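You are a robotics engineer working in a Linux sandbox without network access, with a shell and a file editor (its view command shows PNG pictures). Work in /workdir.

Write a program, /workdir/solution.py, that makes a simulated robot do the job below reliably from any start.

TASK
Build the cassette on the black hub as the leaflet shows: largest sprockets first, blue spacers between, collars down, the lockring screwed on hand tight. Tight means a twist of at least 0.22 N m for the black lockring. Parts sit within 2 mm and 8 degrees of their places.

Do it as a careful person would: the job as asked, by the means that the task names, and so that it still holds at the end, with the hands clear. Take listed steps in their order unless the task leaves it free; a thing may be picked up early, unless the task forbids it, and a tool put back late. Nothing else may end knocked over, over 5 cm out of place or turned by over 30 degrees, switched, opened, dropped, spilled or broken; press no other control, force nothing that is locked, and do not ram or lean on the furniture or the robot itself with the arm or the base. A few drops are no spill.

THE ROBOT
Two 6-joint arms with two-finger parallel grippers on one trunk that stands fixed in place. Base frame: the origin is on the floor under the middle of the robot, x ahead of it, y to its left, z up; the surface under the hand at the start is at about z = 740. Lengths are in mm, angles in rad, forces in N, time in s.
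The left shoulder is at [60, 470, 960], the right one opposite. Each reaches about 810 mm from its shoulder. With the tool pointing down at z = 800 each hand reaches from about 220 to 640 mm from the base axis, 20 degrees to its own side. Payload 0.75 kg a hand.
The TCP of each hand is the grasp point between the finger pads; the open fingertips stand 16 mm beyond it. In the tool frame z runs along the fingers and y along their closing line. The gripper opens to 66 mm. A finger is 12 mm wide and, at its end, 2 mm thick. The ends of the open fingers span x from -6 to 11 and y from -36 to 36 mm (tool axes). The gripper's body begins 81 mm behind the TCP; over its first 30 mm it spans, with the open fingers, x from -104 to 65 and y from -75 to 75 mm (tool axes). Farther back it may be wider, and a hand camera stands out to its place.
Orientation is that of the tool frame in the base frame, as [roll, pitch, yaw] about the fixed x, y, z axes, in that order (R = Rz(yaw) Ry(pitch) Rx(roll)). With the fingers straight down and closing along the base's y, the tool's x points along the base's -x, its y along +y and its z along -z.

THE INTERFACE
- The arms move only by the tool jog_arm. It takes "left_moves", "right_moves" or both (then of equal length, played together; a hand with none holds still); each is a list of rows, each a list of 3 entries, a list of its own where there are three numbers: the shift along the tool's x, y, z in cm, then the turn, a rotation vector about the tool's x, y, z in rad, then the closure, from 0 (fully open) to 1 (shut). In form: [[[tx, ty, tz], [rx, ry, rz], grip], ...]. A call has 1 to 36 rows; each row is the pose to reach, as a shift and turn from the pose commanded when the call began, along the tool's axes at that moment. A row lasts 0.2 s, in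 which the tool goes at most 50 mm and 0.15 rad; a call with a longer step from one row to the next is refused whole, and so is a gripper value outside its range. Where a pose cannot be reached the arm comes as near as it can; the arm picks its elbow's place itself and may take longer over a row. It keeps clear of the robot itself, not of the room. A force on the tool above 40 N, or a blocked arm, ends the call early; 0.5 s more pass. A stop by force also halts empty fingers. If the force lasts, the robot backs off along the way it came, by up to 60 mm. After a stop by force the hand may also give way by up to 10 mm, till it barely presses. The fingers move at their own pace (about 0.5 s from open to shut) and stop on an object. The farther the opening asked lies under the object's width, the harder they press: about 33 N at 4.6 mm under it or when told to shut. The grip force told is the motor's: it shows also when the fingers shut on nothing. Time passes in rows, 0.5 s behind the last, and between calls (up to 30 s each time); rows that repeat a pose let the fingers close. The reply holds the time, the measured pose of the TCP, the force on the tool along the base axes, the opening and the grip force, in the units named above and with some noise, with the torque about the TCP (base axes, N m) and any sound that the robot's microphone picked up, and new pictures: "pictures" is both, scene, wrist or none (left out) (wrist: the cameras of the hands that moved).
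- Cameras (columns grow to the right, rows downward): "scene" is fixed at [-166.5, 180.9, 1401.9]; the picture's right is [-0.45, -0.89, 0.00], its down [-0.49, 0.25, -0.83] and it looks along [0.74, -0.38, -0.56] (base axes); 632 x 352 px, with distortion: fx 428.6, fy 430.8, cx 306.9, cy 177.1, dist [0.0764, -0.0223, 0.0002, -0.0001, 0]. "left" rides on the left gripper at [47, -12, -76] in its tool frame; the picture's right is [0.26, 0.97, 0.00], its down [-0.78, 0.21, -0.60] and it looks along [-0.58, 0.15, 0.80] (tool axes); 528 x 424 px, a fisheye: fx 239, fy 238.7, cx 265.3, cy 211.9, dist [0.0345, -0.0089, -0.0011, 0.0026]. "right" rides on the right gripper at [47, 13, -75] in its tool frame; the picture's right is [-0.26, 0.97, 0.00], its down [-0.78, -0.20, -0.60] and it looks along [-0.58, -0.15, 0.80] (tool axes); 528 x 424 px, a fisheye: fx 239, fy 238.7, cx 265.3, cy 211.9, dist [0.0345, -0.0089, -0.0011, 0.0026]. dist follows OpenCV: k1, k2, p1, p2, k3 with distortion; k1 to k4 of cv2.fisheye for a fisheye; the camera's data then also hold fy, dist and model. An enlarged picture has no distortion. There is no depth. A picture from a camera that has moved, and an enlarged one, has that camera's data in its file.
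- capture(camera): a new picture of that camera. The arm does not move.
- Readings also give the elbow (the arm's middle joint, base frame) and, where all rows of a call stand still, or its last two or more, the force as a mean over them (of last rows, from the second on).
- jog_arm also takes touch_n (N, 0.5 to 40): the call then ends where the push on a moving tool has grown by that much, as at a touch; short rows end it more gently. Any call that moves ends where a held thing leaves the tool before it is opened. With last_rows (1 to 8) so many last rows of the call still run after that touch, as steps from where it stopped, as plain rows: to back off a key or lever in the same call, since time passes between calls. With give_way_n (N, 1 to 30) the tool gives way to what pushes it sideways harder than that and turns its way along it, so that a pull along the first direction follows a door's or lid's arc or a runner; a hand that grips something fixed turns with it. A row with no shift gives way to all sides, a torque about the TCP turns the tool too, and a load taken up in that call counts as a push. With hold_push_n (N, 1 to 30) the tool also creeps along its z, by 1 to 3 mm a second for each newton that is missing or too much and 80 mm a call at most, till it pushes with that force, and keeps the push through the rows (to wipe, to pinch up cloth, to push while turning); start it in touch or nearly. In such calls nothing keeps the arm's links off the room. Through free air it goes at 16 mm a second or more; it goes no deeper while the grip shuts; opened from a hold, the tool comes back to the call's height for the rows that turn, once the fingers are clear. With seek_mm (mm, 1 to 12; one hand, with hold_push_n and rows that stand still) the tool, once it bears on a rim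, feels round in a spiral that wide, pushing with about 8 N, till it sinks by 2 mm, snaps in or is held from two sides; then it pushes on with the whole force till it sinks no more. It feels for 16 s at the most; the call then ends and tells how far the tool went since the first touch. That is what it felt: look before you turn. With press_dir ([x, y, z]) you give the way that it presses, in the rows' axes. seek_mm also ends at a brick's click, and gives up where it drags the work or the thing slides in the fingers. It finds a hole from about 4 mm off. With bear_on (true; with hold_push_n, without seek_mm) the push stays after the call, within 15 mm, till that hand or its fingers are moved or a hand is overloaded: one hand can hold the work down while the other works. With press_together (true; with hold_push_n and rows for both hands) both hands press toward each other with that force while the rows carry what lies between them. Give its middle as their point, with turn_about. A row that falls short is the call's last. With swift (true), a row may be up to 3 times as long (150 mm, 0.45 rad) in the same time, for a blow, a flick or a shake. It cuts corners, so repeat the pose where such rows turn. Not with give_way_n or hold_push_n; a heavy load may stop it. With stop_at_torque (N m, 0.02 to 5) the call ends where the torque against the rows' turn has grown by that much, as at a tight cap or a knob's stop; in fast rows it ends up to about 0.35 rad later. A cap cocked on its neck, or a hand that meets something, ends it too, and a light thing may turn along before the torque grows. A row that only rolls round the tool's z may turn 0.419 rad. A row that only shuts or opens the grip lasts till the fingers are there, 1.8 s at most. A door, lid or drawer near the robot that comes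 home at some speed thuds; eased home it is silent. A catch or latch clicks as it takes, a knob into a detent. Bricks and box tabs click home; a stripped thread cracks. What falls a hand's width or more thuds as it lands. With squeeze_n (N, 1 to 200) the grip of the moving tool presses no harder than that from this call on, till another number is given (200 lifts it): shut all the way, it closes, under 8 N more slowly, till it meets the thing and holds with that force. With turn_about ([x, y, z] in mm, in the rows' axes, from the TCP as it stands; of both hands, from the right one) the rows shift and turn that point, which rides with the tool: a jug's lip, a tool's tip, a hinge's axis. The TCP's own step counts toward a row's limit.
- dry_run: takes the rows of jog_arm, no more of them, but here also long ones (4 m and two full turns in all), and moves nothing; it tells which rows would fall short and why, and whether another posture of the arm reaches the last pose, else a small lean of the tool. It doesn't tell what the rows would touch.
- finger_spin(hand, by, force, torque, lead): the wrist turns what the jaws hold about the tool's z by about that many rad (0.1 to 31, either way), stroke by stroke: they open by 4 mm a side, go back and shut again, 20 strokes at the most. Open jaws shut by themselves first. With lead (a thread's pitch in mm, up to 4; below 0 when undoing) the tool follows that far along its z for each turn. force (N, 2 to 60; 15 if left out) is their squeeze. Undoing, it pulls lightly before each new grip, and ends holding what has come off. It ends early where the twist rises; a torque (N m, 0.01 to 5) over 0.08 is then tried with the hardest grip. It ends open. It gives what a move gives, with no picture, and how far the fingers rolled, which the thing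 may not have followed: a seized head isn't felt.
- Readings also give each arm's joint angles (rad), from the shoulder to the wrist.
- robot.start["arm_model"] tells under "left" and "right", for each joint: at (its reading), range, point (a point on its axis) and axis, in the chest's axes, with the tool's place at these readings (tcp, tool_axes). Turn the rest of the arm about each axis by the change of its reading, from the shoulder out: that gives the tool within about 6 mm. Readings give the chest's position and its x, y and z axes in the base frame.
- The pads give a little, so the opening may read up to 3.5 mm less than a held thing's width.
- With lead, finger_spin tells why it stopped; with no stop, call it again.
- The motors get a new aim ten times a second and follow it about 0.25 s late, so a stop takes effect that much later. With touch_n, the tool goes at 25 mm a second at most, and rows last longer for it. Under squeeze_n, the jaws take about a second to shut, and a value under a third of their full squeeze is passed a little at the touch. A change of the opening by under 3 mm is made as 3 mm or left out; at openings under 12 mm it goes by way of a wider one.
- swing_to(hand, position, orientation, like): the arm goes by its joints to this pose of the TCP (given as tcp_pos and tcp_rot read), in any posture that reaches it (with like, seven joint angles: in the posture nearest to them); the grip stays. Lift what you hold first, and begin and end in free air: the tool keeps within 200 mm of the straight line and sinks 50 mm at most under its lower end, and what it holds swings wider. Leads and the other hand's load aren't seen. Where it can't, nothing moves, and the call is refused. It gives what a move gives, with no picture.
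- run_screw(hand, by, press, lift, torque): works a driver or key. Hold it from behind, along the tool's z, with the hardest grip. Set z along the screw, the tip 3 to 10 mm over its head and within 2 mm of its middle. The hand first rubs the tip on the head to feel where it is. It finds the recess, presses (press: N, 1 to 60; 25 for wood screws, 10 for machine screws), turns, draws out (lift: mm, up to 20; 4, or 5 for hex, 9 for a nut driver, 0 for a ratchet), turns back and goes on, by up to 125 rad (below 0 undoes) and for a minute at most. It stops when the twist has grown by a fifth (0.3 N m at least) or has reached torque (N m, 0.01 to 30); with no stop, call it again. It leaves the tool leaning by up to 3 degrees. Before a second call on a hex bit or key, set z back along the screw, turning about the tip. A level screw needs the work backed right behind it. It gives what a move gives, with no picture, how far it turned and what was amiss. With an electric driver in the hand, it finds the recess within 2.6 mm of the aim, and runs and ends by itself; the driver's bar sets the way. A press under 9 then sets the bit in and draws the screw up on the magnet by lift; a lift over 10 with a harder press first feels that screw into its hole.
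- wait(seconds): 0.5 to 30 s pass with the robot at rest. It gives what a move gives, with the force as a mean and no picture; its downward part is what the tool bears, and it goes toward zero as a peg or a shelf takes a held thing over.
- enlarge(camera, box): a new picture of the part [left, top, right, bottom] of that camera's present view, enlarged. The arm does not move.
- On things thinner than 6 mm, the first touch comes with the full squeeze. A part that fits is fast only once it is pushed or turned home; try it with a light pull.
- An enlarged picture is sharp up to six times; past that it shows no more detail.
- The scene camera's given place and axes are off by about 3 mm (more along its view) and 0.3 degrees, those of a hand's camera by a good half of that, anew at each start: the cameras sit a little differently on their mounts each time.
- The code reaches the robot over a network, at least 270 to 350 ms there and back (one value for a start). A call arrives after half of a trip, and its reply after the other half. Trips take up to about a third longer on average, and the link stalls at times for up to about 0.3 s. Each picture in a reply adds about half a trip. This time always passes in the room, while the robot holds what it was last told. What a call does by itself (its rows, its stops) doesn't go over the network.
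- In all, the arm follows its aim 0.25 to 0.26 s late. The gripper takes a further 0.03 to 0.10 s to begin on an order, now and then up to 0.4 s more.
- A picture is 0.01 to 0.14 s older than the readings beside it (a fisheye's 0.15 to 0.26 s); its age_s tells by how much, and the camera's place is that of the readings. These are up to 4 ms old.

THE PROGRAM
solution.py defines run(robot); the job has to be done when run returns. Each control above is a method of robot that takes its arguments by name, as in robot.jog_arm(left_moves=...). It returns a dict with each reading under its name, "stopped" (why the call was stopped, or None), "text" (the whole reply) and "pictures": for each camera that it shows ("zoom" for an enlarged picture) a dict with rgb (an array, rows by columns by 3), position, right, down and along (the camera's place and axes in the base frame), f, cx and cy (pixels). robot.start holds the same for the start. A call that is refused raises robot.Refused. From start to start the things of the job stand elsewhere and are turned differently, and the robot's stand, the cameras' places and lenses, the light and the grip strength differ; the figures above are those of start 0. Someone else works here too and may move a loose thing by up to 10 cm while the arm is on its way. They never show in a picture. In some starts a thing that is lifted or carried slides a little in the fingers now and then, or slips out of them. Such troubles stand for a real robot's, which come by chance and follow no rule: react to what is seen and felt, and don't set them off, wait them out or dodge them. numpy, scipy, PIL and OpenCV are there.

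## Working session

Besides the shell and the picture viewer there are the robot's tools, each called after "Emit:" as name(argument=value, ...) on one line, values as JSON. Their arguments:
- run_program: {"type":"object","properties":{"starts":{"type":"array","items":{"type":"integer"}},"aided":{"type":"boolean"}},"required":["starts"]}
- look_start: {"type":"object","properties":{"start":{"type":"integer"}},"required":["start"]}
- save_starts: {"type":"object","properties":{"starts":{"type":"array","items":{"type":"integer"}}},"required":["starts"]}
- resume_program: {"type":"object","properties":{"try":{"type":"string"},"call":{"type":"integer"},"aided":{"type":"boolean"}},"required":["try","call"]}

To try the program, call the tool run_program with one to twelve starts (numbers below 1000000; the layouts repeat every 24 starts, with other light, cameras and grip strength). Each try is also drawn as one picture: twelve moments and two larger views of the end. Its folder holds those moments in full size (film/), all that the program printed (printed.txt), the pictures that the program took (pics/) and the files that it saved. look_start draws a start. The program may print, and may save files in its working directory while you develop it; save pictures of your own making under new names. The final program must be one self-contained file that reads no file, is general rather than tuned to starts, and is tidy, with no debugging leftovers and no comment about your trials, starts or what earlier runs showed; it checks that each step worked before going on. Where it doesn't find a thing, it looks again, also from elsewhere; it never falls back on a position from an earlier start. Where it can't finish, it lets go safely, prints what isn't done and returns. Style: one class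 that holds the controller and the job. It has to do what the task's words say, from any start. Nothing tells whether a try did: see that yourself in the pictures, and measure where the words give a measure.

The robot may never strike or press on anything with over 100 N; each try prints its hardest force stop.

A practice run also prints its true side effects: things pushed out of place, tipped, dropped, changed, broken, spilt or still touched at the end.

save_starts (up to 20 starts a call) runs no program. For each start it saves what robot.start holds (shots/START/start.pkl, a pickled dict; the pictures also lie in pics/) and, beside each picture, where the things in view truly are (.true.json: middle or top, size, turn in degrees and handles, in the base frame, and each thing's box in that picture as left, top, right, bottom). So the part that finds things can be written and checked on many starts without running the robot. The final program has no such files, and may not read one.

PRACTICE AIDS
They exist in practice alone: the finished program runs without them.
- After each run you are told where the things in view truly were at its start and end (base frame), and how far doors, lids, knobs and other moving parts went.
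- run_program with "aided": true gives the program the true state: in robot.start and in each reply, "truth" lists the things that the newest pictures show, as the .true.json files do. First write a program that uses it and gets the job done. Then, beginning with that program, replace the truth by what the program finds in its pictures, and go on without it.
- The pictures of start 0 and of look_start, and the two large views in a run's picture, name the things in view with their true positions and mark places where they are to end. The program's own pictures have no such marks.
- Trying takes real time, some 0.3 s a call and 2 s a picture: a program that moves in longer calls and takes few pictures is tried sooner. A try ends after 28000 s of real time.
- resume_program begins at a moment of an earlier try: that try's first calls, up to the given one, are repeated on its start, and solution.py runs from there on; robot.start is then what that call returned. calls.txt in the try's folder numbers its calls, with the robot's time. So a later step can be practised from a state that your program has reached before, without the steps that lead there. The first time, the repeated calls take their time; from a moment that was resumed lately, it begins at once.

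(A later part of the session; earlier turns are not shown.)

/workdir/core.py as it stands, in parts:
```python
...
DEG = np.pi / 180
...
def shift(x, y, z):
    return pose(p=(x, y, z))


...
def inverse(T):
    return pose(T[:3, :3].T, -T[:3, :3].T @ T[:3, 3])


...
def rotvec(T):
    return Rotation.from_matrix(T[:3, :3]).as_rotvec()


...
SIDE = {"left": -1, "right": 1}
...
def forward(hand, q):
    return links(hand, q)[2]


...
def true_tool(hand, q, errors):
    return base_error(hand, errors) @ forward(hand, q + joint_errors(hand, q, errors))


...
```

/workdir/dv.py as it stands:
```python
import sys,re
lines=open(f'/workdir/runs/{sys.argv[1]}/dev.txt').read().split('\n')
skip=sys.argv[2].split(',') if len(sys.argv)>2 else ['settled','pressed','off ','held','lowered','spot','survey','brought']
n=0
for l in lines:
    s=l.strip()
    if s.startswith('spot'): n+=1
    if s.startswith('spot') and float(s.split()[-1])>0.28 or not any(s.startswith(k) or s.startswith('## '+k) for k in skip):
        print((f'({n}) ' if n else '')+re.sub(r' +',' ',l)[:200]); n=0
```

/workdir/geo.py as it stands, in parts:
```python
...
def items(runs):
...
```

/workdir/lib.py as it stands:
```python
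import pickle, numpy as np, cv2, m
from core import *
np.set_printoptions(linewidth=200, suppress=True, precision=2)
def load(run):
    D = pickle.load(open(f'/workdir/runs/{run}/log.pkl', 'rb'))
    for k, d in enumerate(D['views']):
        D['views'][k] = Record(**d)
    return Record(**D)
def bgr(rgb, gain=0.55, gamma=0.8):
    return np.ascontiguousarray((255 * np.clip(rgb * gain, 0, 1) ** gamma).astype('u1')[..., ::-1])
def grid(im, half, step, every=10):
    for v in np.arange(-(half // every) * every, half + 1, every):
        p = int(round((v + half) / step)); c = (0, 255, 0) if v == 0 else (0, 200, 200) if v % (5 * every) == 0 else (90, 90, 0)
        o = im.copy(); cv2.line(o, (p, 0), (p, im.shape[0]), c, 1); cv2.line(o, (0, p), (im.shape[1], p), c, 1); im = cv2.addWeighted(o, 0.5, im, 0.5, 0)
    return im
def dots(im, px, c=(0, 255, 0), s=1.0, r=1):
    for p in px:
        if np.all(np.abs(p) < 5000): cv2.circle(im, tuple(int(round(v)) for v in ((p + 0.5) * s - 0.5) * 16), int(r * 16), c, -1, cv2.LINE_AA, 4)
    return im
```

View /workdir/runs/035_start47/film.png

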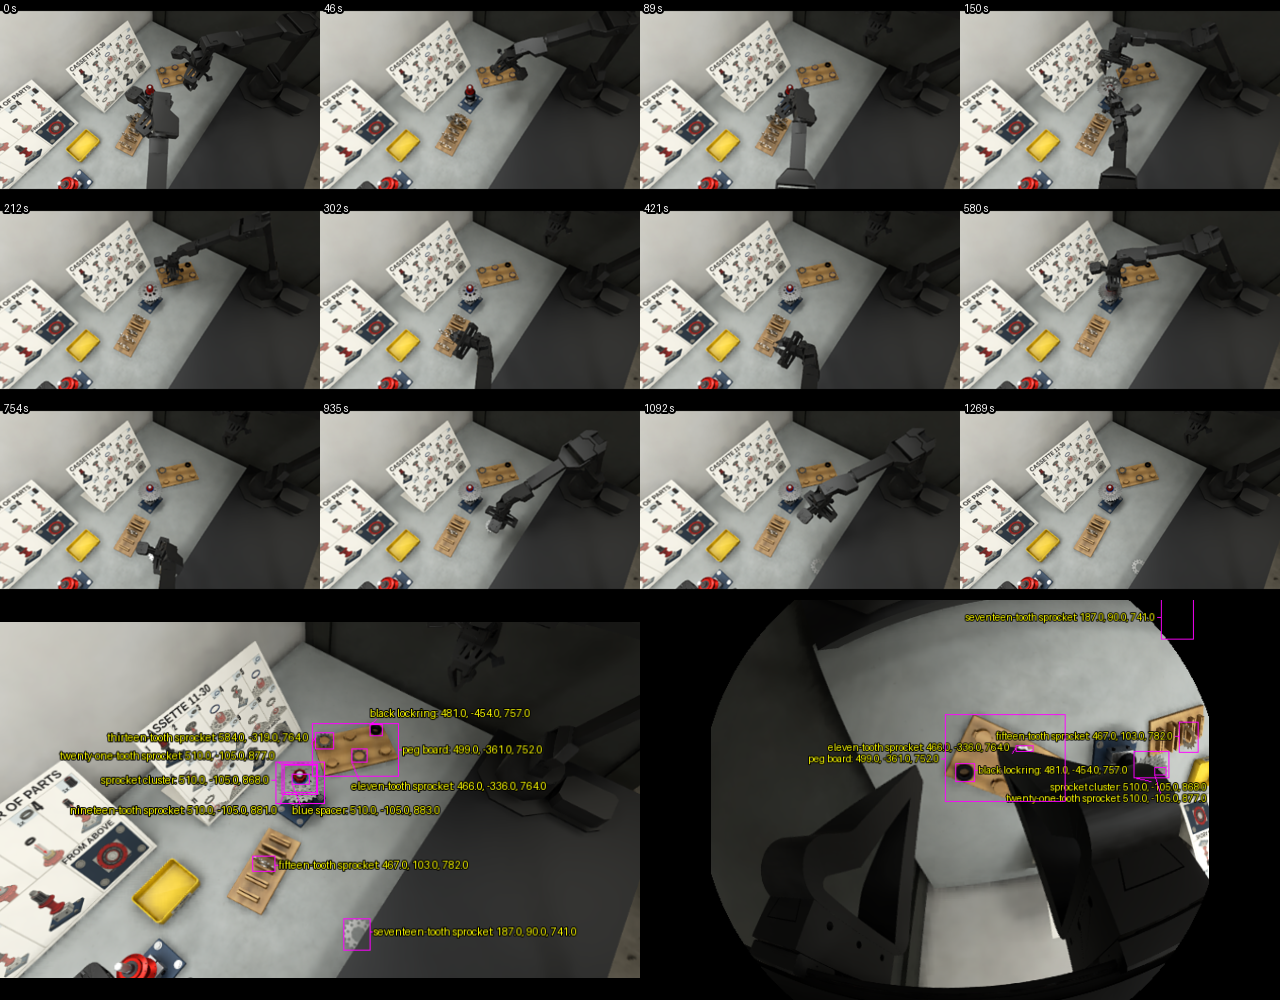

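```bash
cd /workdir && cat calls.py; python3 calls.py 035_start47 56 68; python3 calls.py 035_start47 196 200;  python3 calls.py 035_start47 302 320
```

```text
from lib import *
import sys
D=load(sys.argv[1]); a,b=map(int,sys.argv[2:4])
for n,(name,k,r) in enumerate(D.log,1):
    if a<=n<=b:
        h=k.get('hand') or k.get('camera') or ('left' if 'left_moves' in k else 'right')
        rows=k.get(h+'_moves')
        s=f'{n} {name} {h} rows={len(rows) if rows else 0}'
        if h+'_tcp_pos' in r: s+=f" t={r['t']} pos={r[h+'_tcp_pos']} open={r[h+'_opening']} F={r[h+'_ft_force']} q={np.round(np.delete(r[h+'_joint angles'],2)/DEG,1)} {r.get('stopped') or ''} {r.get('heard') or ''}"
        print(s)
56 enlarge right rows=0
57 jog_arm left rows=1 t=157.3 pos=[519.9, -37.6, 908.7] open=10.1 F=[-4.2, 4.6, 0.5] q=[  54.2   50.5   80.4 -147.7   45.8   70.7]  
58 jog_arm left rows=1 t=158.4 pos=[520.3, -36.6, 908.3] open=10.1 F=[-3.6, 4.5, 1.0] q=[  54.2   50.5   80.4 -147.3   45.8   70.6]  
59 jog_arm left rows=12 t=161.6 pos=[520.4, -36.0, 898.2] open=10.1 F=[-1.6, 2.6, 0.9] q=[  54.1   51.5   80.4 -147.9   46.1   71.1]  
60 enlarge right rows=0
61 jog_arm left rows=18 t=166.8 pos=[520.8, -35.7, 872.2] open=10.1 F=[-6.3, 9.4, 4.1] q=[  54.2   55.4   78.8 -148.6   48.7   72.2]  
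62 jog_arm left rows=3 t=168.8 pos=[521.0, -35.8, 872.6] open=18.2 F=[-0.2, 1.0, 0.8] q=[  54.2   55.4   78.7 -148.6   48.8   72.3] stopped in row 3 (left hand): the arm was blocked; the commanded pose is now the measured one 
63 swing_to left rows=0 t=169.9 pos=[521.0, -35.8, 872.6] open=18.2 F=[0.9, -1.9, -1.0] q=[  54.2   55.4   78.7 -148.6   48.8   72.3]  
64 jog_arm left rows=3 t=171.9 pos=[521.0, -35.8, 872.7] open=18.2 F=[-0.5, 1.0, 0.6] q=[  54.2   55.4   78.7 -148.6   48.8   72.3] stopped in row 3 (left hand): the arm was blocked; the commanded pose is now the measured one 
65 swing_to left rows=0 t=172.9 pos=[521.0, -35.9, 872.7] open=18.2 F=[0.6, -1.3, -0.8] q=[  54.2   55.4   78.7 -148.6   48.8   72.3]  
66 jog_arm left rows=24 t=176.0 pos=[540.9, 4.8, 873.3] open=18.2 F=[-4.4, 7.3, 1.3] q=[  52.4   53.2   82.  -141.2   50.5   69.6] stopped in row 6 (left hand): the force on the tool passed its limit at 40 N (the readings are from after the stop); the commanded pose is now the measured one 
67 swing_to left rows=0 t=177.2 pos=[539.9, 2.9, 874.0] open=18.2 F=[0.3, -2.6, -1.4] q=[  52.4   53.2   81.9 -141.5   50.4   69.9]  
68 jog_arm left rows=3 t=178.7 pos=[539.9, 2.8, 873.7] open=18.2 F=[-2.6, 3.0, -0.3] q=[  52.4   53.2   81.9 -141.4   50.3   69.9]  
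196 jog_arm left rows=13 t=437.2 pos=[458.4, 49.1, 853.8] open=1.0 F=[-3.4, 6.9, -2.4] q=[ 59.8  46.1  68.8 -48.5  62.4 -79.5]  
197 jog_arm left rows=17 t=441.6 pos=[477.3, 120.7, 944.8] open=1.0 F=[2.0, -4.0, -3.1] q=[ 56.8  26.6 104.2 -98.2  53.   -4.2]  
198 jog_arm left rows=17 t=446.4 pos=[521.0, -37.0, 924.7] open=1.0 F=[-1.0, 2.6, 1.5] q=[  53.8   48.1   81.2 -148.4   43.5   71.2] stopped in row 17 (left hand): the arm was blocked; the commanded pose is now the measured one 
199 swing_to left rows=0 t=447.5 pos=[521.0, -37.1, 924.8] open=1.0 F=[-0.9, 0.7, -0.7] q=[  53.8   48.1   81.2 -148.4   43.5   71.2]  
200 jog_arm left rows=6 t=449.6 pos=[521.7, -37.0, 937.1] open=1.0 F=[2.9, -3.3, -2.9] q=[  53.7   46.5   81.2 -147.1   41.9   69.7]  
302 jog_arm left rows=1 t=646.2 pos=[524.3, -39.7, 905.9] open=1.2 F=[6.6, -8.3, -6.6] q=[  54.1   51.5   78.8 -147.2   45.2   70.7]  
303 jog_arm left rows=1 t=647.3 pos=[524.0, -39.7, 906.1] open=1.2 F=[7.4, -9.2, -7.1] q=[  54.1   51.4   78.9 -147.3   45.2   70.7]  
304 jog_arm left rows=1 t=648.4 pos=[524.0, -39.7, 906.3] open=1.2 F=[6.6, -9.0, -6.7] q=[  54.1   51.4   78.9 -147.3   45.2   70.7]  
305 jog_arm left rows=1 t=649.5 pos=[523.4, -39.4, 906.1] open=1.2 F=[7.7, -10.7, -7.1] q=[  54.1   51.4   79.1 -147.5   45.3   71. ]  
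306 jog_arm left rows=2 t=651.3 pos=[523.2, -39.4, 906.4] open=1.2 F=[-0.7, 0.2, 1.2] q=[  54.1   51.3   79.1 -147.6   45.3   71. ] stopped in row 2 (left hand): the arm was blocked; the commanded pose is now the measured one 
307 swing_to left rows=0 t=652.4 pos=[523.2, -39.4, 906.4] open=1.2 F=[1.1, -0.9, -1.5] q=[  54.1   51.3   79.1 -147.5   45.3   71. ]  
308 jog_arm right rows=3 t=653.9 pos=[515.2, -138.4, 960.0] open=52.6 F=[-1.4, -0.5, 1.7] q=[ 31.6  41.6  46.6  12.6  86.5 104.4]  
309 jog_arm right rows=11 t=657.0 pos=[515.2, -145.8, 980.1] open=52.6 F=[-5.3, -1.7, -3.4] q=[ 31.   41.8  42.4  12.5  91.6 104.8]  
310 jog_arm left rows=7 t=659.8 pos=[522.8, -39.4, 925.5] open=1.2 F=[-1.8, 1.9, 0.5] q=[  54.1   48.6   79.8 -145.9   43.1   69.4] stopped in row 7 (left hand): the arm was blocked; the commanded pose is now the measured one 
311 swing_to left rows=0 t=660.9 pos=[522.8, -39.4, 925.5] open=1.2 F=[2.3, -4.2, -2.9] q=[  54.1   48.6   79.8 -145.9   43.1   69.4]  
312 jog_arm right rows=19 t=665.6 pos=[300.9, -418.2, 1075.0] open=52.6 F=[1.2, 1.2, 0.3] q=[ 12.6 -20.2 107.8  -0.6  94.1  12.6]  
313 jog_arm left rows=6 t=668.2 pos=[520.1, -40.1, 918.8] open=1.2 F=[-0.4, 0.6, 0.2] q=[  54.3   49.3   80.1 -147.    44.    70.2] stopped in row 6 (left hand): the arm was blocked; the commanded pose is now the measured one 
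314 swing_to left rows=0 t=669.2 pos=[520.1, -40.1, 918.7] open=1.2 F=[0.8, -0.1, -2.5] q=[  54.3   49.3   80.1 -146.9   44.    70.2]  
315 jog_arm left rows=6 t=671.3 pos=[520.7, -40.3, 932.1] open=1.2 F=[-0.2, 1.6, -1.2] q=[  54.3   47.6   80.3 -145.7   42.4   68.7]  
316 jog_arm left rows=8 t=674.4 pos=[521.1, -38.7, 916.7] open=1.2 F=[0.0, 0.7, -0.3] q=[  54.2   49.4   80.2 -146.6   44.    69.7] stopped in row 8 (left hand): the arm was blocked; the commanded pose is now the measured one 
317 swing_to left rows=0 t=675.5 pos=[521.1, -38.7, 916.6] open=1.2 F=[0.5, -0.8, -1.5] q=[  54.2   49.4   80.2 -146.6   44.    69.7]  
318 jog_arm left rows=6 t=678.1 pos=[521.2, -39.0, 929.6] open=1.2 F=[1.9, -2.8, 0.6] q=[  54.2   47.6   80.4 -145.5   42.3   68.2] stopped in row 6 (left hand): the arm was blocked; the commanded pose is now the measured one 
319 swing_to left rows=0 t=679.2 pos=[521.3, -38.6, 929.1] open=1.2 F=[-0.5, 1.4, -2.8] q=[  54.2   47.6   80.4 -145.3   42.2   68. ]  
320 jog_arm left rows=13 t=683.7 pos=[484.2, 12.9, 1125.1] open=1.2 F=[4.0, -3.8, -0.3] q=[  54.2   21.8   93.4 -145.1   42.3   67.9]  
```

```bash
cd /workdir && cat src/b_geom.py
```

```text
# ---------------------------------------------------------------- poses and least squares

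def pose(R=None, p=(0, 0, 0)):
    T = np.eye(4)
    if R is not None:
        T[:3, :3] = R
    T[:3, 3] = p
    return T


def shift(x, y, z):
    return pose(p=(x, y, z))


def turn(vector):
    return pose(cv2.Rodrigues(np.array(vector, float))[0])


def turn_z(angle):
    c, s = np.cos(angle), np.sin(angle)
    return np.array([[c, -s, 0, 0], [s, c, 0, 0], [0, 0, 1, 0], [0, 0, 0, 1]])


def turn_y(angle):
    c, s = np.cos(angle), np.sin(angle)
    return np.array([[c, 0, s, 0], [0, 1, 0, 0], [-s, 0, c, 0], [0, 0, 0, 1]])


POINT_DOWN = turn_y(np.pi)
TURN_OVER = turn((np.pi, 0, 0))


def inverse(T):
    return pose(T[:3, :3].T, -T[:3, :3].T @ T[:3, 3])


def carry(T, points):
    return np.asarray(points, float) @ T[:3, :3].T + T[:3, 3]


def rotvec(T):
    return Rotation.from_matrix(T[:3, :3]).as_rotvec()


def nudged(T, x):
    """T shifted by x[:3] and turned by x[3:6] in its own axes."""
    return T @ pose(turn(x[3:6])[:3, :3], x[:3])


def blend(A, B, share):
    return pose(A[:3, :3] @ turn(share * rotvec(inverse(A) @ B))[:3, :3], A[:3, 3] + share * (B[:3, 3] - A[:3, 3]))


def unit(v):
    v = np.asarray(v, float)
    return v / np.maximum(np.linalg.norm(v, axis=-1, keepdims=True), 1e-9)


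def level(angle):
    return np.stack([np.cos(angle), np.sin(angle), np.zeros_like(angle)], -1)


def wrap(angle, period=2 * np.pi):
    return (angle + period / 2) % period - period / 2


def second(pair):
    return pair[1]


def solve(residual, x, spread, scale, rounds=3):
    """Robust Gauss-Newton fit.  x has a prior of zero with the given spread; residuals over scale count less."""
    x = np.array(x, float)
    free = np.flatnonzero(spread)
    steps = np.eye(len(x))[free] * spread
    for _ in range(rounds):
        r = residual(x)
        J = np.array([residual(x + 1e-3 * step) - r for step in steps]).T * 1e3
        dx = np.zeros(len(free))
        for _ in range(3):
            weight = 1 / (scale ** 2 + (r + J @ dx) ** 2)
            H = J.T @ (J * weight[:, None]) + np.eye(len(free))
            dx = -np.linalg.solve(H, J.T @ (weight * r) + x[free] / spread[free])
        x += dx @ steps
    return x


# ---------------------------------------------------------------- arms

SIDE = {"left": -1, "right": 1}
OTHER = {"left": "right", "right": "left"}
UPPER_ARM = np.array([59.5, 0.0, 300.0])
FOREARM = 300.0
HAND = 199.7
JOINT_RANGE = np.array([[-3.05, 3.05], [-1.81, 1.22], [0.2, 3.1], [-3.05, 3.05], [-1.83, 2.19], [-3.05, 3.05]])
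# Errors of an arm: joint zeros (6), bending under weight (2), base pose (6) and camera mount (6).
ERROR_MEAN = np.r_[np.zeros(6), 0.02 * DEG, 0.12 * DEG, np.zeros(12)]
ERROR_SPREAD = np.r_[np.array([1, 1, 1, 2.5, 2.5, 2.5, 0.03, 0.08]) * DEG, [5] * 3, [0.3 * DEG] * 3,
                     [1.5] * 3, [0.2 * DEG] * 3]


def shoulder(hand):
    return np.array([60.0, -470.0 * SIDE[hand], 960.0])


def outward(hand, point):
    """The heading from the shoulder to point."""
    return np.arctan2(*(point - shoulder(hand))[1::-1])


def links(hand, q):
    """The poses of the elbow, the wrist and the tool."""
    s = SIDE[hand]
    elbow = pose(p=shoulder(hand)) @ turn_z(s * q[0]) @ turn_y(q[1]) @ pose(p=UPPER_ARM)
    wrist = elbow @ turn_y(q[2]) @ shift(0, 0, FOREARM)
    return elbow, wrist, wrist @ turn_z(s * q[3]) @ turn_y(q[4]) @ turn_z(s * q[5]) @ shift(0, 0, HAND)


def forward(hand, q):
    return links(hand, q)[2]


def joints_for(hand, T):
    """The joint angles, elbow up and wrist bent down, that put the tool at T; None if it is too far."""
    s = SIDE[hand]
    w = T[:3, 3] - HAND * T[:3, 2] - shoulder(hand)
    upper, offset = np.linalg.norm(UPPER_ARM), np.arctan2(UPPER_ARM[0], UPPER_ARM[2])
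    cosine = (w @ w - upper ** 2 - FOREARM ** 2) / (2 * upper * FOREARM)
    if abs(cosine) > 1:
        return None
    bend, heading = np.arccos(cosine), np.arctan2(w[1], w[0])
    lean = np.arctan2(np.hypot(w[0], w[1]), w[2]) - np.arctan2(FOREARM * np.sin(bend), upper + FOREARM * cosine)
    M = (turn_z(heading) @ turn_y(lean + bend)).T @ pose(T[:3, :3])
    return np.array([s * heading, lean - offset, bend + offset, s * np.arctan2(M[1, 2], M[0, 2]),
                     np.arccos(np.clip(M[2, 2], -1, 1)), s * np.arctan2(M[2, 1], -M[2, 0])])


def in_rows(hand, a, b, pieces=1):
    """Joints along the line from a to b, so close together that each is one row's step."""
    line = np.linspace(a, b, pieces + 1)
    steps = [inverse(forward(hand, p)) @ forward(hand, q) for p, q in zip(line, line[1:])]
    if all(np.linalg.norm(step[:3, 3]) < 42 and np.linalg.norm(rotvec(step)) < 0.135 for step in steps):
        return list(line[1:])
    return in_rows(hand, a, b, pieces + 1)


def joint_margin(q):
    """How far the arm is from a joint's end, from full stretch and from a straight wrist."""
    if q is None:
        return -1.0
    to_ends = np.minimum(q - JOINT_RANGE[:, 0], JOINT_RANGE[:, 1] - q) * (1, 6, 1, 1, 1, 1)
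    return min(to_ends.min(), q[4] - 0.1)


def weight_torques(hand, q, load=0.0):
    """The torque of the arm's weight and of a load (kg) at the shoulder and the elbow (N m)."""
    elbow, wrist, tool = links(hand, q)
    out = level(SIDE[hand] * q[0]) / 1000
    e, w, h, t = (np.vstack([elbow[:3, 3], wrist[:3, 3], carry(tool, [(0, 0, -110), (0, 0, 40)])]) - shoulder(hand)) @ out
    return 9.81 * np.array([0.4 * e + 0.35 * (e + w) + 0.9 * h + load * t, 0.35 * (w - e) + 0.9 * (h - e) + load * (t - e)])


def joint_errors(hand, q, errors):
    return errors[:6] + np.r_[0, errors[6:8] * weight_torques(hand, q), 0, 0, 0]


def base_error(hand, errors):
    return nudged(pose(p=shoulder(hand)), errors[8:14]) @ pose(p=-shoulder(hand))


def true_tool(hand, q, errors):
    return base_error(hand, errors) @ forward(hand, q + joint_errors(hand, q, errors))


def true_joints(hand, T, errors):
    """The readings at which the tool is truly at T."""
    q = joints_for(hand, inverse(base_error(hand, errors)) @ T)
    return None if q is None else q - joint_errors(hand, q, errors)


def true_camera(view, errors):
    return true_tool(view.hand, view.q, errors) @ nudged(view.mount, errors[14:20])


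def read_joints(hand, reply):
    """The joint readings, refined by the finer reading of the tool's pose."""
    q = np.delete(reply[hand + "_joint angles"], 2)
    goal = pose(Rotation.from_euler("xyz", reply[hand + "_tcp_rot"]).as_matrix(), reply[hand + "_tcp_pos"])

    def residual(x):
        off = inverse(goal) @ forward(hand, q + x)
        return np.r_[off[:3, 3] / 0.15, rotvec(off) / 0.0007] / 10

    return q + solve(residual, np.zeros(6), np.full(6, 0.001), 0.1, rounds=1)
```

```bash
cd /workdir && cat lib.py | head -40; cat > t_blk.py <<'EOF'
from lib import *
import sys
np.set_printoptions(linewidth=200, suppress=True, precision=2)
D=load('035_start47')
for h in SIDE: print(h, D.errors[h][:6]/DEG, D.errors[h][6:8]/DEG, D.errors[h][8:11], D.errors[h][11:14]/DEG)
for n in (61,62,64,198,306,310,313,315,316,318):
    name,k,r=D.log[n-1]
    print(n,name,{a:b for a,b in k.items() if 'moves' not in a}, np.array([x[0]+x[1]+[x[2]] for x in k['left_moves']])[-3:])
    print('   ',{a:b for a,b in r.items() if not a.startswith('right') and not a.startswith('chest')})
EOF
python3 t_blk.py; grep -n "^62\|^ *62 " runs/035_start47/calls.txt | head; sed -n 60,66p runs/035_start47/calls.txt | cut -c1-400
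```

```text
import pickle, numpy as np, cv2, m
from core import *
np.set_printoptions(linewidth=200, suppress=True, precision=2)
def load(run):
    D = pickle.load(open(f'/workdir/runs/{run}/log.pkl', 'rb'))
    for k, d in enumerate(D['views']):
        D['views'][k] = Record(**d)
    return Record(**D)
def bgr(rgb, gain=0.55, gamma=0.8):
    return np.ascontiguousarray((255 * np.clip(rgb * gain, 0, 1) ** gamma).astype('u1')[..., ::-1])
def grid(im, half, step, every=10):
    for v in np.arange(-(half // every) * every, half + 1, every):
        p = int(round((v + half) / step)); c = (0, 255, 0) if v == 0 else (0, 200, 200) if v % (5 * every) == 0 else (90, 90, 0)
        o = im.copy(); cv2.line(o, (p, 0), (p, im.shape[0]), c, 1); cv2.line(o, (0, p), (im.shape[1], p), c, 1); im = cv2.addWeighted(o, 0.5, im, 0.5, 0)
    return im
def dots(im, px, c=(0, 255, 0), s=1.0, r=1):
    for p in px:
        if np.all(np.abs(p) < 5000): cv2.circle(im, tuple(int(round(v)) for v in ((p + 0.5) * s - 0.5) * 16), int(r * 16), c, -1, cv2.LINE_AA, 4)
    return im
left [ 1.91 -0.48  0.06 -7.79 -2.33  0.22] [ 0.03 -0.08] [-3.12 -5.8  -3.02] [ 0.03  0.2  -0.17]
right [-0.12 -0.06 -0.4  -0.48 -1.15 -1.79] [-0.01  0.02] [3.1  5.81 1.9 ] [-0.03  0.51 -0.01]
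61 jog_arm {} [[ 0.08 -1.86  0.15 -0.02  0.   -0.    1.  ]
 [ 0.1  -2.    0.15 -0.02  0.   -0.    1.  ]
 [ 0.11 -2.14  0.15 -0.02  0.   -0.    1.  ]]
    {'stopped': None, 't': 166.8, 'left_tcp_pos': [520.8, -35.7, 872.2], 'left_tcp_rot': [1.571, 0.074, 1.026], 'left_ft_force': [-6.3, 9.4, 4.1], 'left_moment': [0.17, 0.3, -0.06], 'left_opening': 10.1, 'left_gripper_force': 20.1, 'left_joint angles': [0.946, 0.967, 0.0, 1.375, -2.594, 0.85, 1.26], 'left_elbow': [223.9, 242.0, 1081.0], "left joints allow a turn about the tool's z of": [4.189, -1.745]}
62 jog_arm {'squeeze_n': 200} [[ 0.05  0.43 -0.04  0.01  0.    0.    0.73]
 [ 0.05  0.43 -0.04  0.01  0.    0.    0.73]
 [ 0.05  0.43 -0.04  0.01  0.    0.    0.73]]
    {'stopped': 'stopped in row 3 (left hand): the arm was blocked; the commanded pose is now the measured one', 't': 168.8, 'left_tcp_pos': [521.0, -35.8, 872.6], 'left_tcp_rot': [1.569, 0.074, 1.026], 'left_ft_force': [-0.2, 1.0, 0.8], 'left_mean force': [-0.29, 0.13, 0.12], 'left_moment': [0.03, 0.08, 0.02], 'left_opening': 18.2, 'left_gripper_force': 0.0, 'left_joint angles': [0.946, 0.967, 0.0, 1.374, -2.594, 0.852, 1.262], 'left_elbow': [223.9, 242.0, 1081.0], "left joints allow a turn about the tool's z of": [4.189, -1.745], 'stops so far': 1, 'stopped in row 3 (left hand)': 'the arm was blocked; the commanded pose is now the measured one'}
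64 jog_arm {'squeeze_n': 200} [[-0.    0.    0.    0.    0.   -0.    0.72]
 [-0.    0.    0.    0.    0.   -0.    0.72]
 [-0.    0.    0.    0.    0.   -0.    0.72]]
    {'stopped': 'stopped in row 3 (left hand): the arm was blocked; the commanded pose is now the measured one', 't': 171.9, 'left_tcp_pos': [521.0, -35.8, 872.7], 'left_tcp_rot': [1.569, 0.074, 1.026], 'left_ft_force': [-0.5, 1.0, 0.6], 'left_mean force': [0.48, -1.06, -1.31], 'left_moment': [0.03, 0.07, -0.01], 'left_opening': 18.2, 'left_gripper_force': 0.1, 'left_joint angles': [0.946, 0.967, 0.0, 1.374, -2.594, 0.852, 1.262], 'left_elbow': [223.9, 242.0, 1081.0], "left joints allow a turn about the tool's z of": [4.189, -1.745], 'stops so far': 2, 'stopped in row 3 (left hand)': 'the arm was blocked; the commanded pose is now the measured one'}
198 jog_arm {} [[-12.64   9.51   5.4   -0.46  -0.44  -0.71   1.  ]
 [-12.64   9.51   5.4   -0.46  -0.44  -0.71   1.  ]
 [-11.8   10.47   4.9   -0.48  -0.44  -0.72   1.  ]]
    {'stopped': 'stopped in row 17 (left hand): the arm was blocked; the commanded pose is now the measured one', 't': 446.4, 'left_tcp_pos': [521.0, -37.0, 924.7], 'left_tcp_rot': [1.578, 0.09, 1.002], 'left_ft_force': [-1.0, 2.6, 1.5], 'left_moment': [0.07, 0.14, -0.01], 'left_opening': 1.0, 'left_gripper_force': 20.1, 'left_joint angles': [0.939, 0.84, 0.0, 1.417, -2.59, 0.759, 1.243], 'left_elbow': [215.0, 258.2, 1116.0], "left joints allow a turn about the tool's z of": [4.189, -1.745], 'stops so far': '4, the hardest at 40 N', 'stopped in row 17 (left hand)': 'the arm was blocked; the commanded pose is now the measured one'}
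306 jog_arm {} [[ 0.16 -1.44 -0.01  0.02  0.01  0.01  1.  ]
 [ 0.16 -1.44 -0.01  0.02  0.01  0.01  1.  ]]
    {'stopped': 'stopped in row 2 (left hand): the arm was blocked; the commanded pose is now the measured one', 't': 651.3, 'left_tcp_pos': [523.2, -39.4, 906.4], 'left_tcp_rot': [1.571, 0.091, 1.017], 'left_ft_force': [-0.7, 0.2, 1.2], 'left_moment': [0.11, 0.12, -0.06], 'left_opening': 1.2, 'left_gripper_force': 20.2, 'left_joint angles': [0.944, 0.895, 0.0, 1.381, -2.576, 0.791, 1.239], 'left_elbow': [219.1, 249.9, 1101.1], "left joints allow a turn about the tool's z of": [4.189, -1.745], 'stops so far': '6, the hardest at 40 N', 'stopped in row 2 (left hand)': 'the arm was blocked; the commanded pose is now the measured one'}
310 jog_arm {} [[-0.39  3.4  -0.06 -0.01 -0.   -0.01  1.  ]
 [-0.39  3.4  -0.06 -0.01 -0.   -0.01  1.  ]
 [-0.26  2.18 -0.    0.   -0.   -0.    1.  ]]
    {'stopped': 'stopped in row 7 (left hand): the arm was blocked; the commanded pose is now the measured one', 't': 659.8, 'left_tcp_pos': [522.8, -39.4, 925.5], 'left_tcp_rot': [1.581, 0.096, 1.019], 'left_ft_force': [-1.8, 1.9, 0.5], 'left_moment': [0.05, 0.13, 0.01], 'left_opening': 1.2, 'left_gripper_force': 20.2, 'left_joint angles': [0.944, 0.848, 0.0, 1.393, -2.546, 0.752, 1.211], 'left_elbow': [214.9, 256.0, 1114.3], "left joints allow a turn about the tool's z of": [4.189, -1.745], 'stops so far': '7, the hardest at 40 N', 'stopped in row 7 (left hand)': 'the arm was blocked; the commanded pose is now the measured one'}
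313 jog_arm {} [[ 0.02 -2.32 -0.39  0.02 -0.01  0.02  1.  ]
 [ 0.02 -2.32 -0.39  0.02 -0.01  0.02  1.  ]
 [-0.07 -0.61 -0.16 -0.01 -0.    0.01  1.  ]]
    {'stopped': 'stopped in row 6 (left hand): the arm was blocked; the commanded pose is now the measured one', 't': 668.2, 'left_tcp_pos': [520.1, -40.1, 918.8], 'left_tcp_rot': [1.578, 0.091, 1.012], 'left_ft_force': [-0.4, 0.6, 0.2], 'left_moment': [0.09, 0.15, -0.02], 'left_opening': 1.2, 'left_gripper_force': 19.8, 'left_joint angles': [0.948, 0.86, 0.0, 1.398, -2.566, 0.768, 1.225], 'left_elbow': [215.0, 253.9, 1111.0], "left joints allow a turn about the tool's z of": [4.189, -1.745], 'stops so far': '8, the hardest at 40 N', 'stopped in row 6 (left hand)': 'the arm was blocked; the commanded pose is now the measured one'}
315 jog_arm {} [[-0.3   2.66 -0.08 -0.01 -0.   -0.01  1.  ]
 [-0.3   2.66 -0.08 -0.01 -0.   -0.01  1.  ]
 [-0.19  1.46 -0.    0.   -0.   -0.    1.  ]]
    {'stopped': None, 't': 671.3, 'left_tcp_pos': [520.7, -40.3, 932.1], 'left_tcp_rot': [1.583, 0.091, 1.014], 'left_ft_force': [-0.2, 1.6, -1.2], 'left_moment': [0.02, 0.05, -0.03], 'left_opening': 1.2, 'left_gripper_force': 20.0, 'left_joint angles': [0.948, 0.831, 0.0, 1.401, -2.543, 0.74, 1.199], 'left_elbow': [212.8, 258.1, 1118.9], "left joints allow a turn about the tool's z of": [4.189, -1.745], 'stops so far': '8, the hardest at 40 N'}
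316 jog_arm {} [[ 0.59 -2.66  0.07  0.01  0.01  0.01  1.  ]
 [ 0.59 -2.66  0.07  0.01  0.01  0.01  1.  ]
 [ 0.33 -1.46  0.02 -0.    0.    0.    1.  ]]
    {'stopped': 'stopped in row 8 (left hand): the arm was blocked; the commanded pose is now the measured one', 't': 674.4, 'left_tcp_pos': [521.1, -38.7, 916.7], 'left_tcp_rot': [1.581, 0.084, 1.017], 'left_ft_force': [0.0, 0.7, -0.3], 'left_moment': [-0.06, -0.2, 0.03], 'left_opening': 1.2, 'left_gripper_force': 20.2, 'left_joint angles': [0.946, 0.862, 0.0, 1.4, -2.559, 0.768, 1.216], 'left_elbow': [216.1, 254.1, 1110.0], "left joints allow a turn about the tool's z of": [4.189, -1.745], 'stops so far': '9, the hardest at 40 N', 'stopped in row 8 (left hand)': 'the arm was blocked; the commanded pose is now the measured one'}
318 jog_arm {} [[-0.28  2.65 -0.09 -0.01 -0.   -0.01  1.  ]
 [-0.28  2.65 -0.09 -0.01 -0.   -0.01  1.  ]
 [-0.17  1.45 -0.01  0.   -0.   -0.    1.  ]]
    {'stopped': 'stopped in row 6 (left hand): the arm was blocked; the commanded pose is now the measured one', 't': 678.1, 'left_tcp_pos': [521.2, -39.0, 929.6], 'left_tcp_rot': [1.588, 0.082, 1.018], 'left_ft_force': [1.9, -2.8, 0.6], 'left_moment': [0.15, 0.22, -0.07], 'left_opening': 1.2, 'left_gripper_force': 19.5, 'left_joint angles': [0.946, 0.831, 0.0, 1.403, -2.539, 0.738, 1.19], 'left_elbow': [212.8, 258.3, 1117.9], "left joints allow a turn about the tool's z of": [4.189, -1.745], 'stops so far': '10, the hardest at 40 N', 'stopped in row 6 (left hand)': 'the arm was blocked; the commanded pose is now the measured one'}
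62:62 168.8 s jog_arm
60 162.0 s enlarge
61 166.8 s jog_arm
62 168.8 s jog_arm
63 169.9 s swing_to
64 171.9 s jog_arm
65 172.9 s swing_to
66 176.0 s jog_arm
```

```bash
cd /workdir && grep -c "blocked" runs/0[2-3]*/dev.txt | grep -v ":0"; grep -h "STOP" runs/035_start43/dev.txt | cut -c1-300; python3 dv.py 035_start43 | cut -c1-200 | head -20
```

```text
runs/031_start9/dev.txt:3
runs/035_start47/dev.txt:15
call 69 jog_arm t 173.6 STOP stopped in row 18 (left hand): the force on the tool passed its limit at 40 N (the readings are from after the stop); the commanded pose is now the measured one [] [498.9, -67.0, 886.9] [512.4, -136.4, 969.8]
hub [ 510.72 -106.51 897.63] [0.98 0.68 0.63] [ 0. 0. -0.11] 0.76
 grasp left face True 0.0 1.0 0.6 0.29
 close [ 1. -0.28 -1.19] [ 0.12 0.96 -0.09] 0.47
 take left face True 0.0 1.0 0.59 0.29
 gripped 10.1 33.3 [ 0.1 -0.19 0.15] [2.9, -2.1, 0.4]
 wide 0.53
call 69 jog_arm t 173.6 STOP stopped in row 18 (left hand): the force on the tool passed its limit at 40 N (the readings are from after the stop); the commanded pose is now the measured one [] [498.9,
TROUBLE stopped in row 18 (left hand): the force on the tool passed its limit at 40 N (the readings are from after the stop); the commanded pose is now the measured one
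 wide 0.54
 seat [ 0.11 -0.09 0.18] [0.02 0.06 0.18] 0.54 hub [ 0.06 -0.58 -0.49] 0.69
## done sprocket cluster call 94 t 230.2 real 406
 grasp right rim True 0.0 1.0 0.79 0.76
 close [-0.13 -0.06 0.53] [-0.05 0.02 0. ] 0.69
 take right rim True 0.0 1.0 0.79 0.76
 gripped 40.2 32.5 [ 1.49 0.92 -0.17] [1.8, 1.9, -0.3]
 seat [0.73 0.22 2.01] [ 0.09 -0.71 -0. ] 0.31 hub [-0.13 0.71 -0.63] 0.78
## done first spacer call 134 t 295.7 real 533
 grasp left face True 0.0 1.0 0.69 0.29
 close [ 18.45 -1.3 -12.21] [ -0.2 0.35 -104.33] 0.1
 close [ 15.12 -2.32 -10.5 ] [-0.76 -0.06 16.15] 0.07
```

```bash
cd /workdir && grep "blocked" runs/031_start9/dev.txt | cut -c1-250; cat > t_blk.py <<'EOF'
from lib import *
import sys
for run in sys.argv[1:]:
  D=load(run); rows=[]
  for n,(name,k,r) in enumerate(D.log,1):
    if name!='jog_arm': continue
    h='left' if 'left_moves' in k else 'right'
    q=np.delete(r[h+'_joint angles'],2); A=forward(h,q); B=true_tool(h,q,D.errors[h]); B=shift(*(np.array([510,-105,898])-D.hub[:3,3]))@B
    rows.append((np.linalg.norm((A-B)[:3,3]),np.linalg.norm(rotvec(inverse(A)@B))/DEG,n,h=='left','blocked' in (r['stopped'] or ''),len(k[h+'_moves']),r[h+'_opening']))
  rows=np.array(rows,float)
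  print(run,'max',rows[:,:2].max(0),'blocked',int(rows[:,4].sum()))
  if rows[:,4].any(): print(rows[rows[:,4]>0]); r=rows[rows[:,4]==0]; print(r[np.argsort(-r[:,0])][:14])
EOF
python3 t_blk.py 035_start47 031_start9 035_start{38,39,41,42,43,44,46,24,25,26,27}
```

```text
call 1388 jog_arm t 2706.6 STOP stopped in row 12 (right hand): the arm was blocked (forearm on something outside); the commanded pose is now the measured one [] [300.3, 419.9, 1077.5] [314.1, -569.5, 942.8]
TROUBLE stopped in row 12 (right hand): the arm was blocked (forearm on something outside); the commanded pose is now the measured one
## GAVE UP 13-tooth sprocket stopped in row 12 (right hand): the arm was blocked (forearm on something outside); the commanded pose is now the measured one lost
035_start47 max [62.26 10.02] blocked 9
[[ 62.26   9.57  62.     1.     1.     3.    18.2 ]
 [ 62.26   9.57  64.     1.     1.     3.    18.2 ]
 [ 60.6    9.46 198.     1.     1.    17.     1.  ]
 [ 61.5    9.5  215.     1.     1.     1.     1.  ]
 [ 61.29   9.49 306.     1.     1.     2.     1.2 ]
 [ 60.51   9.45 310.     1.     1.     7.     1.2 ]
 [ 60.82   9.47 313.     1.     1.     6.     1.2 ]
 [ 60.78   9.48 316.     1.     1.     8.     1.2 ]
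 [ 60.21   9.44 318.     1.     1.     6.     1.2 ]]
[[ 62.23   9.57  61.     1.     0.    18.    10.1 ]
 [ 61.87   9.68 150.     1.     0.    15.     8.4 ]
 [ 61.86   9.68 234.     1.     0.    15.     9.8 ]
 [ 61.73   9.73  69.     1.     0.    11.    18.2 ]
 [ 61.61   9.65  66.     1.     0.    24.    18.2 ]
 [ 61.61   9.64  68.     1.     0.     3.    18.2 ]
 [ 61.52   9.5  145.     1.     0.     1.     1.2 ]
 [ 61.51   9.51 146.     1.     0.     1.     1.2 ]
 [ 61.47   9.53 147.     1.     0.    12.     1.2 ]
 [ 61.45   9.5  214.     1.     0.     1.     1.  ]
 [ 61.44   9.53 149.     1.     0.     3.     8.4 ]
 [ 61.43   9.5  140.     1.     0.     1.     1.2 ]
 [ 61.43   9.5  141.     1.     0.     1.     1.2 ]
 [ 61.43   9.5  213.     1.     0.     1.     1.  ]]
031_start9 max [10.65  3.96] blocked 1
[[   5.59    2.9  1388.      0.      1.     16.     65.6 ]]
[[ 10.65   3.08 558.     0.     0.    20.     0.5 ]
 [ 10.65   3.08 559.     0.     0.     2.     0.5 ]
 [ 10.63   3.08 570.     0.     0.     3.    19.7 ]
 [ 10.4    3.   571.     0.     0.    10.    19.7 ]
 [ 10.14   3.   572.     0.     0.     9.    19.7 ]
 [  9.74   3.09 557.     0.     0.    24.     0.5 ]
 [  9.59   3.22 216.     0.     0.    19.    19.7 ]
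 [  9.36   3.33 224.     0.     0.     3.     0.8 ]
 [  9.34   3.34 220.     0.     0.     1.    19.7 ]
 [  9.33   3.33 222.     0.     0.     1.    19.7 ]
 [  9.33   3.33 223.     0.     0.     1.    19.7 ]
 [  9.32   3.33 221.     0.     0.     1.    19.7 ]
 [  9.31   3.33 219.     0.     0.    11.    19.7 ]
 [  9.2    3.28 218.     0.     0.    11.    19.7 ]]
035_start38 max [19.33  5.12] blocked 0
035_start39 max [10.51  4.26] blocked 0
035_start41 max [24.58  9.13] blocked 0
035_start42 max [8.   2.84] blocked 0
035_start43 max [3.64 2.97] blocked 0
035_start44 max [9.41 2.24] blocked 0
035_start46 max [12.52  5.41] blocked 0
035_start24 max [22.15  4.64] blocked 0
035_start25 max [20.05  5.76] blocked 0
035_start26 max [18.96  5.15] blocked 0
035_start27 max [18.6   5.89] blocked 0
```

```bash
cd /workdir && for f in runs/03[0-5]*/dev.txt runs/02[5-9]*/dev.txt; do awk -v f=$f '/take .* wall/{t=$0; n=NR} n&&/gripped/&&NR<n+4{g=$0; m=NR; n=0; next} m&&NR>m&&(/TROUBLE/||/take /||/## /){print f, t, "|", g, "|", substr($0,1,70); m=0; if($0~/take .* wall/){t=$0;n=NR}}' $f; done | sed 's/runs.//; s/.dev.txt//; s/  */ /g' | cut -c1-230
```

```text
031_start3 take left wall False 0.0 0.08 0.45 None | gripped 26.2 33.1 [-0.53 0.29 -1.51] [-1.6, 1.6, 2.1] | TROUBLE the 21-tooth sprocket left the fingers
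031_start3 take left wall False 2.5 0.06 0.22 None | gripped 20.5 33.0 [-1.08 0.83 -0.76] [-1.5, 3.3, 1.0] | TROUBLE the 19-tooth sprocket left the fingers
031_start3 take left wall False 0.0 0.4 0.57 None | gripped 18.0 33.4 [ 0.07 -0.23 -0.47] [0.5, -0.1, 1.2] | take right face True 0.0 1.0 0.9 None
031_start9 take left wall False 0.0 0.4 0.57 None | gripped 27.0 33.0 [ 0.22 -0.2 -0.81] [-6.5, 5.1, 0.8] | take right face True 0.0 1.0 0.91 None
031_start9 take left wall False 2.5 0.04 0.27 None | gripped 20.0 32.9 [-1.26 0.59 -1.24] [-5.1, 5.4, 0.3] | TROUBLE the 19-tooth sprocket left the fingers
031_start9 take left wall False 2.5 0.2 0.75 None | gripped 0.0 25.1 [-2.31 -2.06 -5.19] [0.7, -0.2, 0.7] | TROUBLE the fingers missed the 17-tooth sprocket
031_start9 take left wall False 2.5 0.2 0.71 None | gripped 18.1 33.8 [-2.08 -0.58 -2.78] [-3.3, 0.1, 0.6] | take right face True 0.0 1.0 0.99 0.18
031_start9 take left wall False 0.0 0.4 0.73 None | gripped 14.0 33.3 [ 0.3 -0.32 -0.47] [-0.4, 0.3, 0.4] | take right face True 0.0 1.0 0.94 0.32
033_start12 take left wall False 0.0 0.25 0.36 None | gripped 26.5 23.5 [ 0.23 -0.75 -0.13] [-7.5, 7.1, -0.1] | take right face True 0.0 1.0 0.93 None
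033_start12 take left wall False 0.0 0.3 0.64 None | gripped 18.1 22.9 [-0.64 -0.08 -0.16] [1.6, -0.2, 0.4] | take right face True 0.0 1.0 0.92 None
033_start7 take left wall False 2.5 0.2 0.7 None | gripped 0.0 24.8 [-0.69 -0.29 -2.21] [6.2, -3.9, -1.1] | TROUBLE the fingers missed the 17-tooth sprocket
033_start7 take left wall False 0.0 0.3 0.6 None | gripped 19.1 33.2 [ 0.18 0.91 -0.44] [-4.0, 2.4, 0.5] | take right face True 0.0 1.0 0.91 None
034_start12 take left wall False 0.0 0.15 0.12 None | gripped 46.6 22.8 [ 1.17 -0.22 0.13] [1.5, -2.1, -2.3] | TROUBLE the sprocket cluster left the fingers
034_start12 take right wall False 0.0 0.5 0.77 None | gripped 44.9 22.5 [-0.47 0.06 -0.14] [-1.1, -0.7, 1.1] | take left face True 0.0 1.0 0.64 0.37
034_start21 take right wall False 0.0 0.5 0.9 None | gripped 44.6 29.5 [-0.67 -0.29 -0.05] [-2.4, -0.4, -0.3] | take left face True 0.0 1.0 0.79 0.35
035_start41 take right wall False 2.5 0.02 0.19 None | gripped 2.0 24.5 [-1.1 0.31 -0.76] [2.5, 4.6, -2.1] | TROUBLE the fingers missed the first spacer
035_start41 take left wall False 2.5 0.03 0.01 None | gripped 2.2 23.9 [ 1.11 1.08 -0.97] [2.8, -5.0, -0.5] | take right face False 0.0 1.0 0.92 None
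035_start47 take left wall False 2.5 0.2 0.83 None | gripped 16.8 19.9 [-0.86 -0.45 -3.57] [1.9, -2.2, 1.0] | TROUBLE the 17-tooth sprocket left the fingers
035_start47 take left wall False 2.5 0.2 0.82 None | gripped 17.3 19.6 [-0.23 -0.41 -4.06] [2.2, -1.2, 1.0] | TROUBLE the 17-tooth sprocket left the fingers
035_start47 take left wall False 2.5 0.2 0.81 None | gripped 17.8 19.9 [-0.69 -0.18 -3.19] [2.8, -2.5, 3.2] | take right face True 0.0 1.0 0.92 None
035_start47 take right wall False 2.5 0.2 0.73 None | gripped 17.3 20.2 [-2.98 0.85 -3.06] [1.7, 4.7, 1.9] | TROUBLE the 17-tooth sprocket left the fingers
035_start47 take right wall False 2.5 0.2 0.77 None | gripped 17.5 20.1 [ 0.16 -0.56 -3.2 ] [-2.6, -0.5, 1.0] | TROUBLE the 17-tooth sprocket left the fingers
035_start47 take right wall False 2.5 0.2 0.77 None | gripped 17.5 20.0 [ 0.65 -0.59 -3.1 ] [-2.9, -1.3, 2.7] | TROUBLE the 17-tooth sprocket left the fingers
035_start47 take left wall False 2.5 0.06 0.64 None | gripped 16.1 20.2 [-1.59 0.7 -2.99] [2.0, -1.9, 2.8] | TROUBLE the 17-tooth sprocket left the fingers
```

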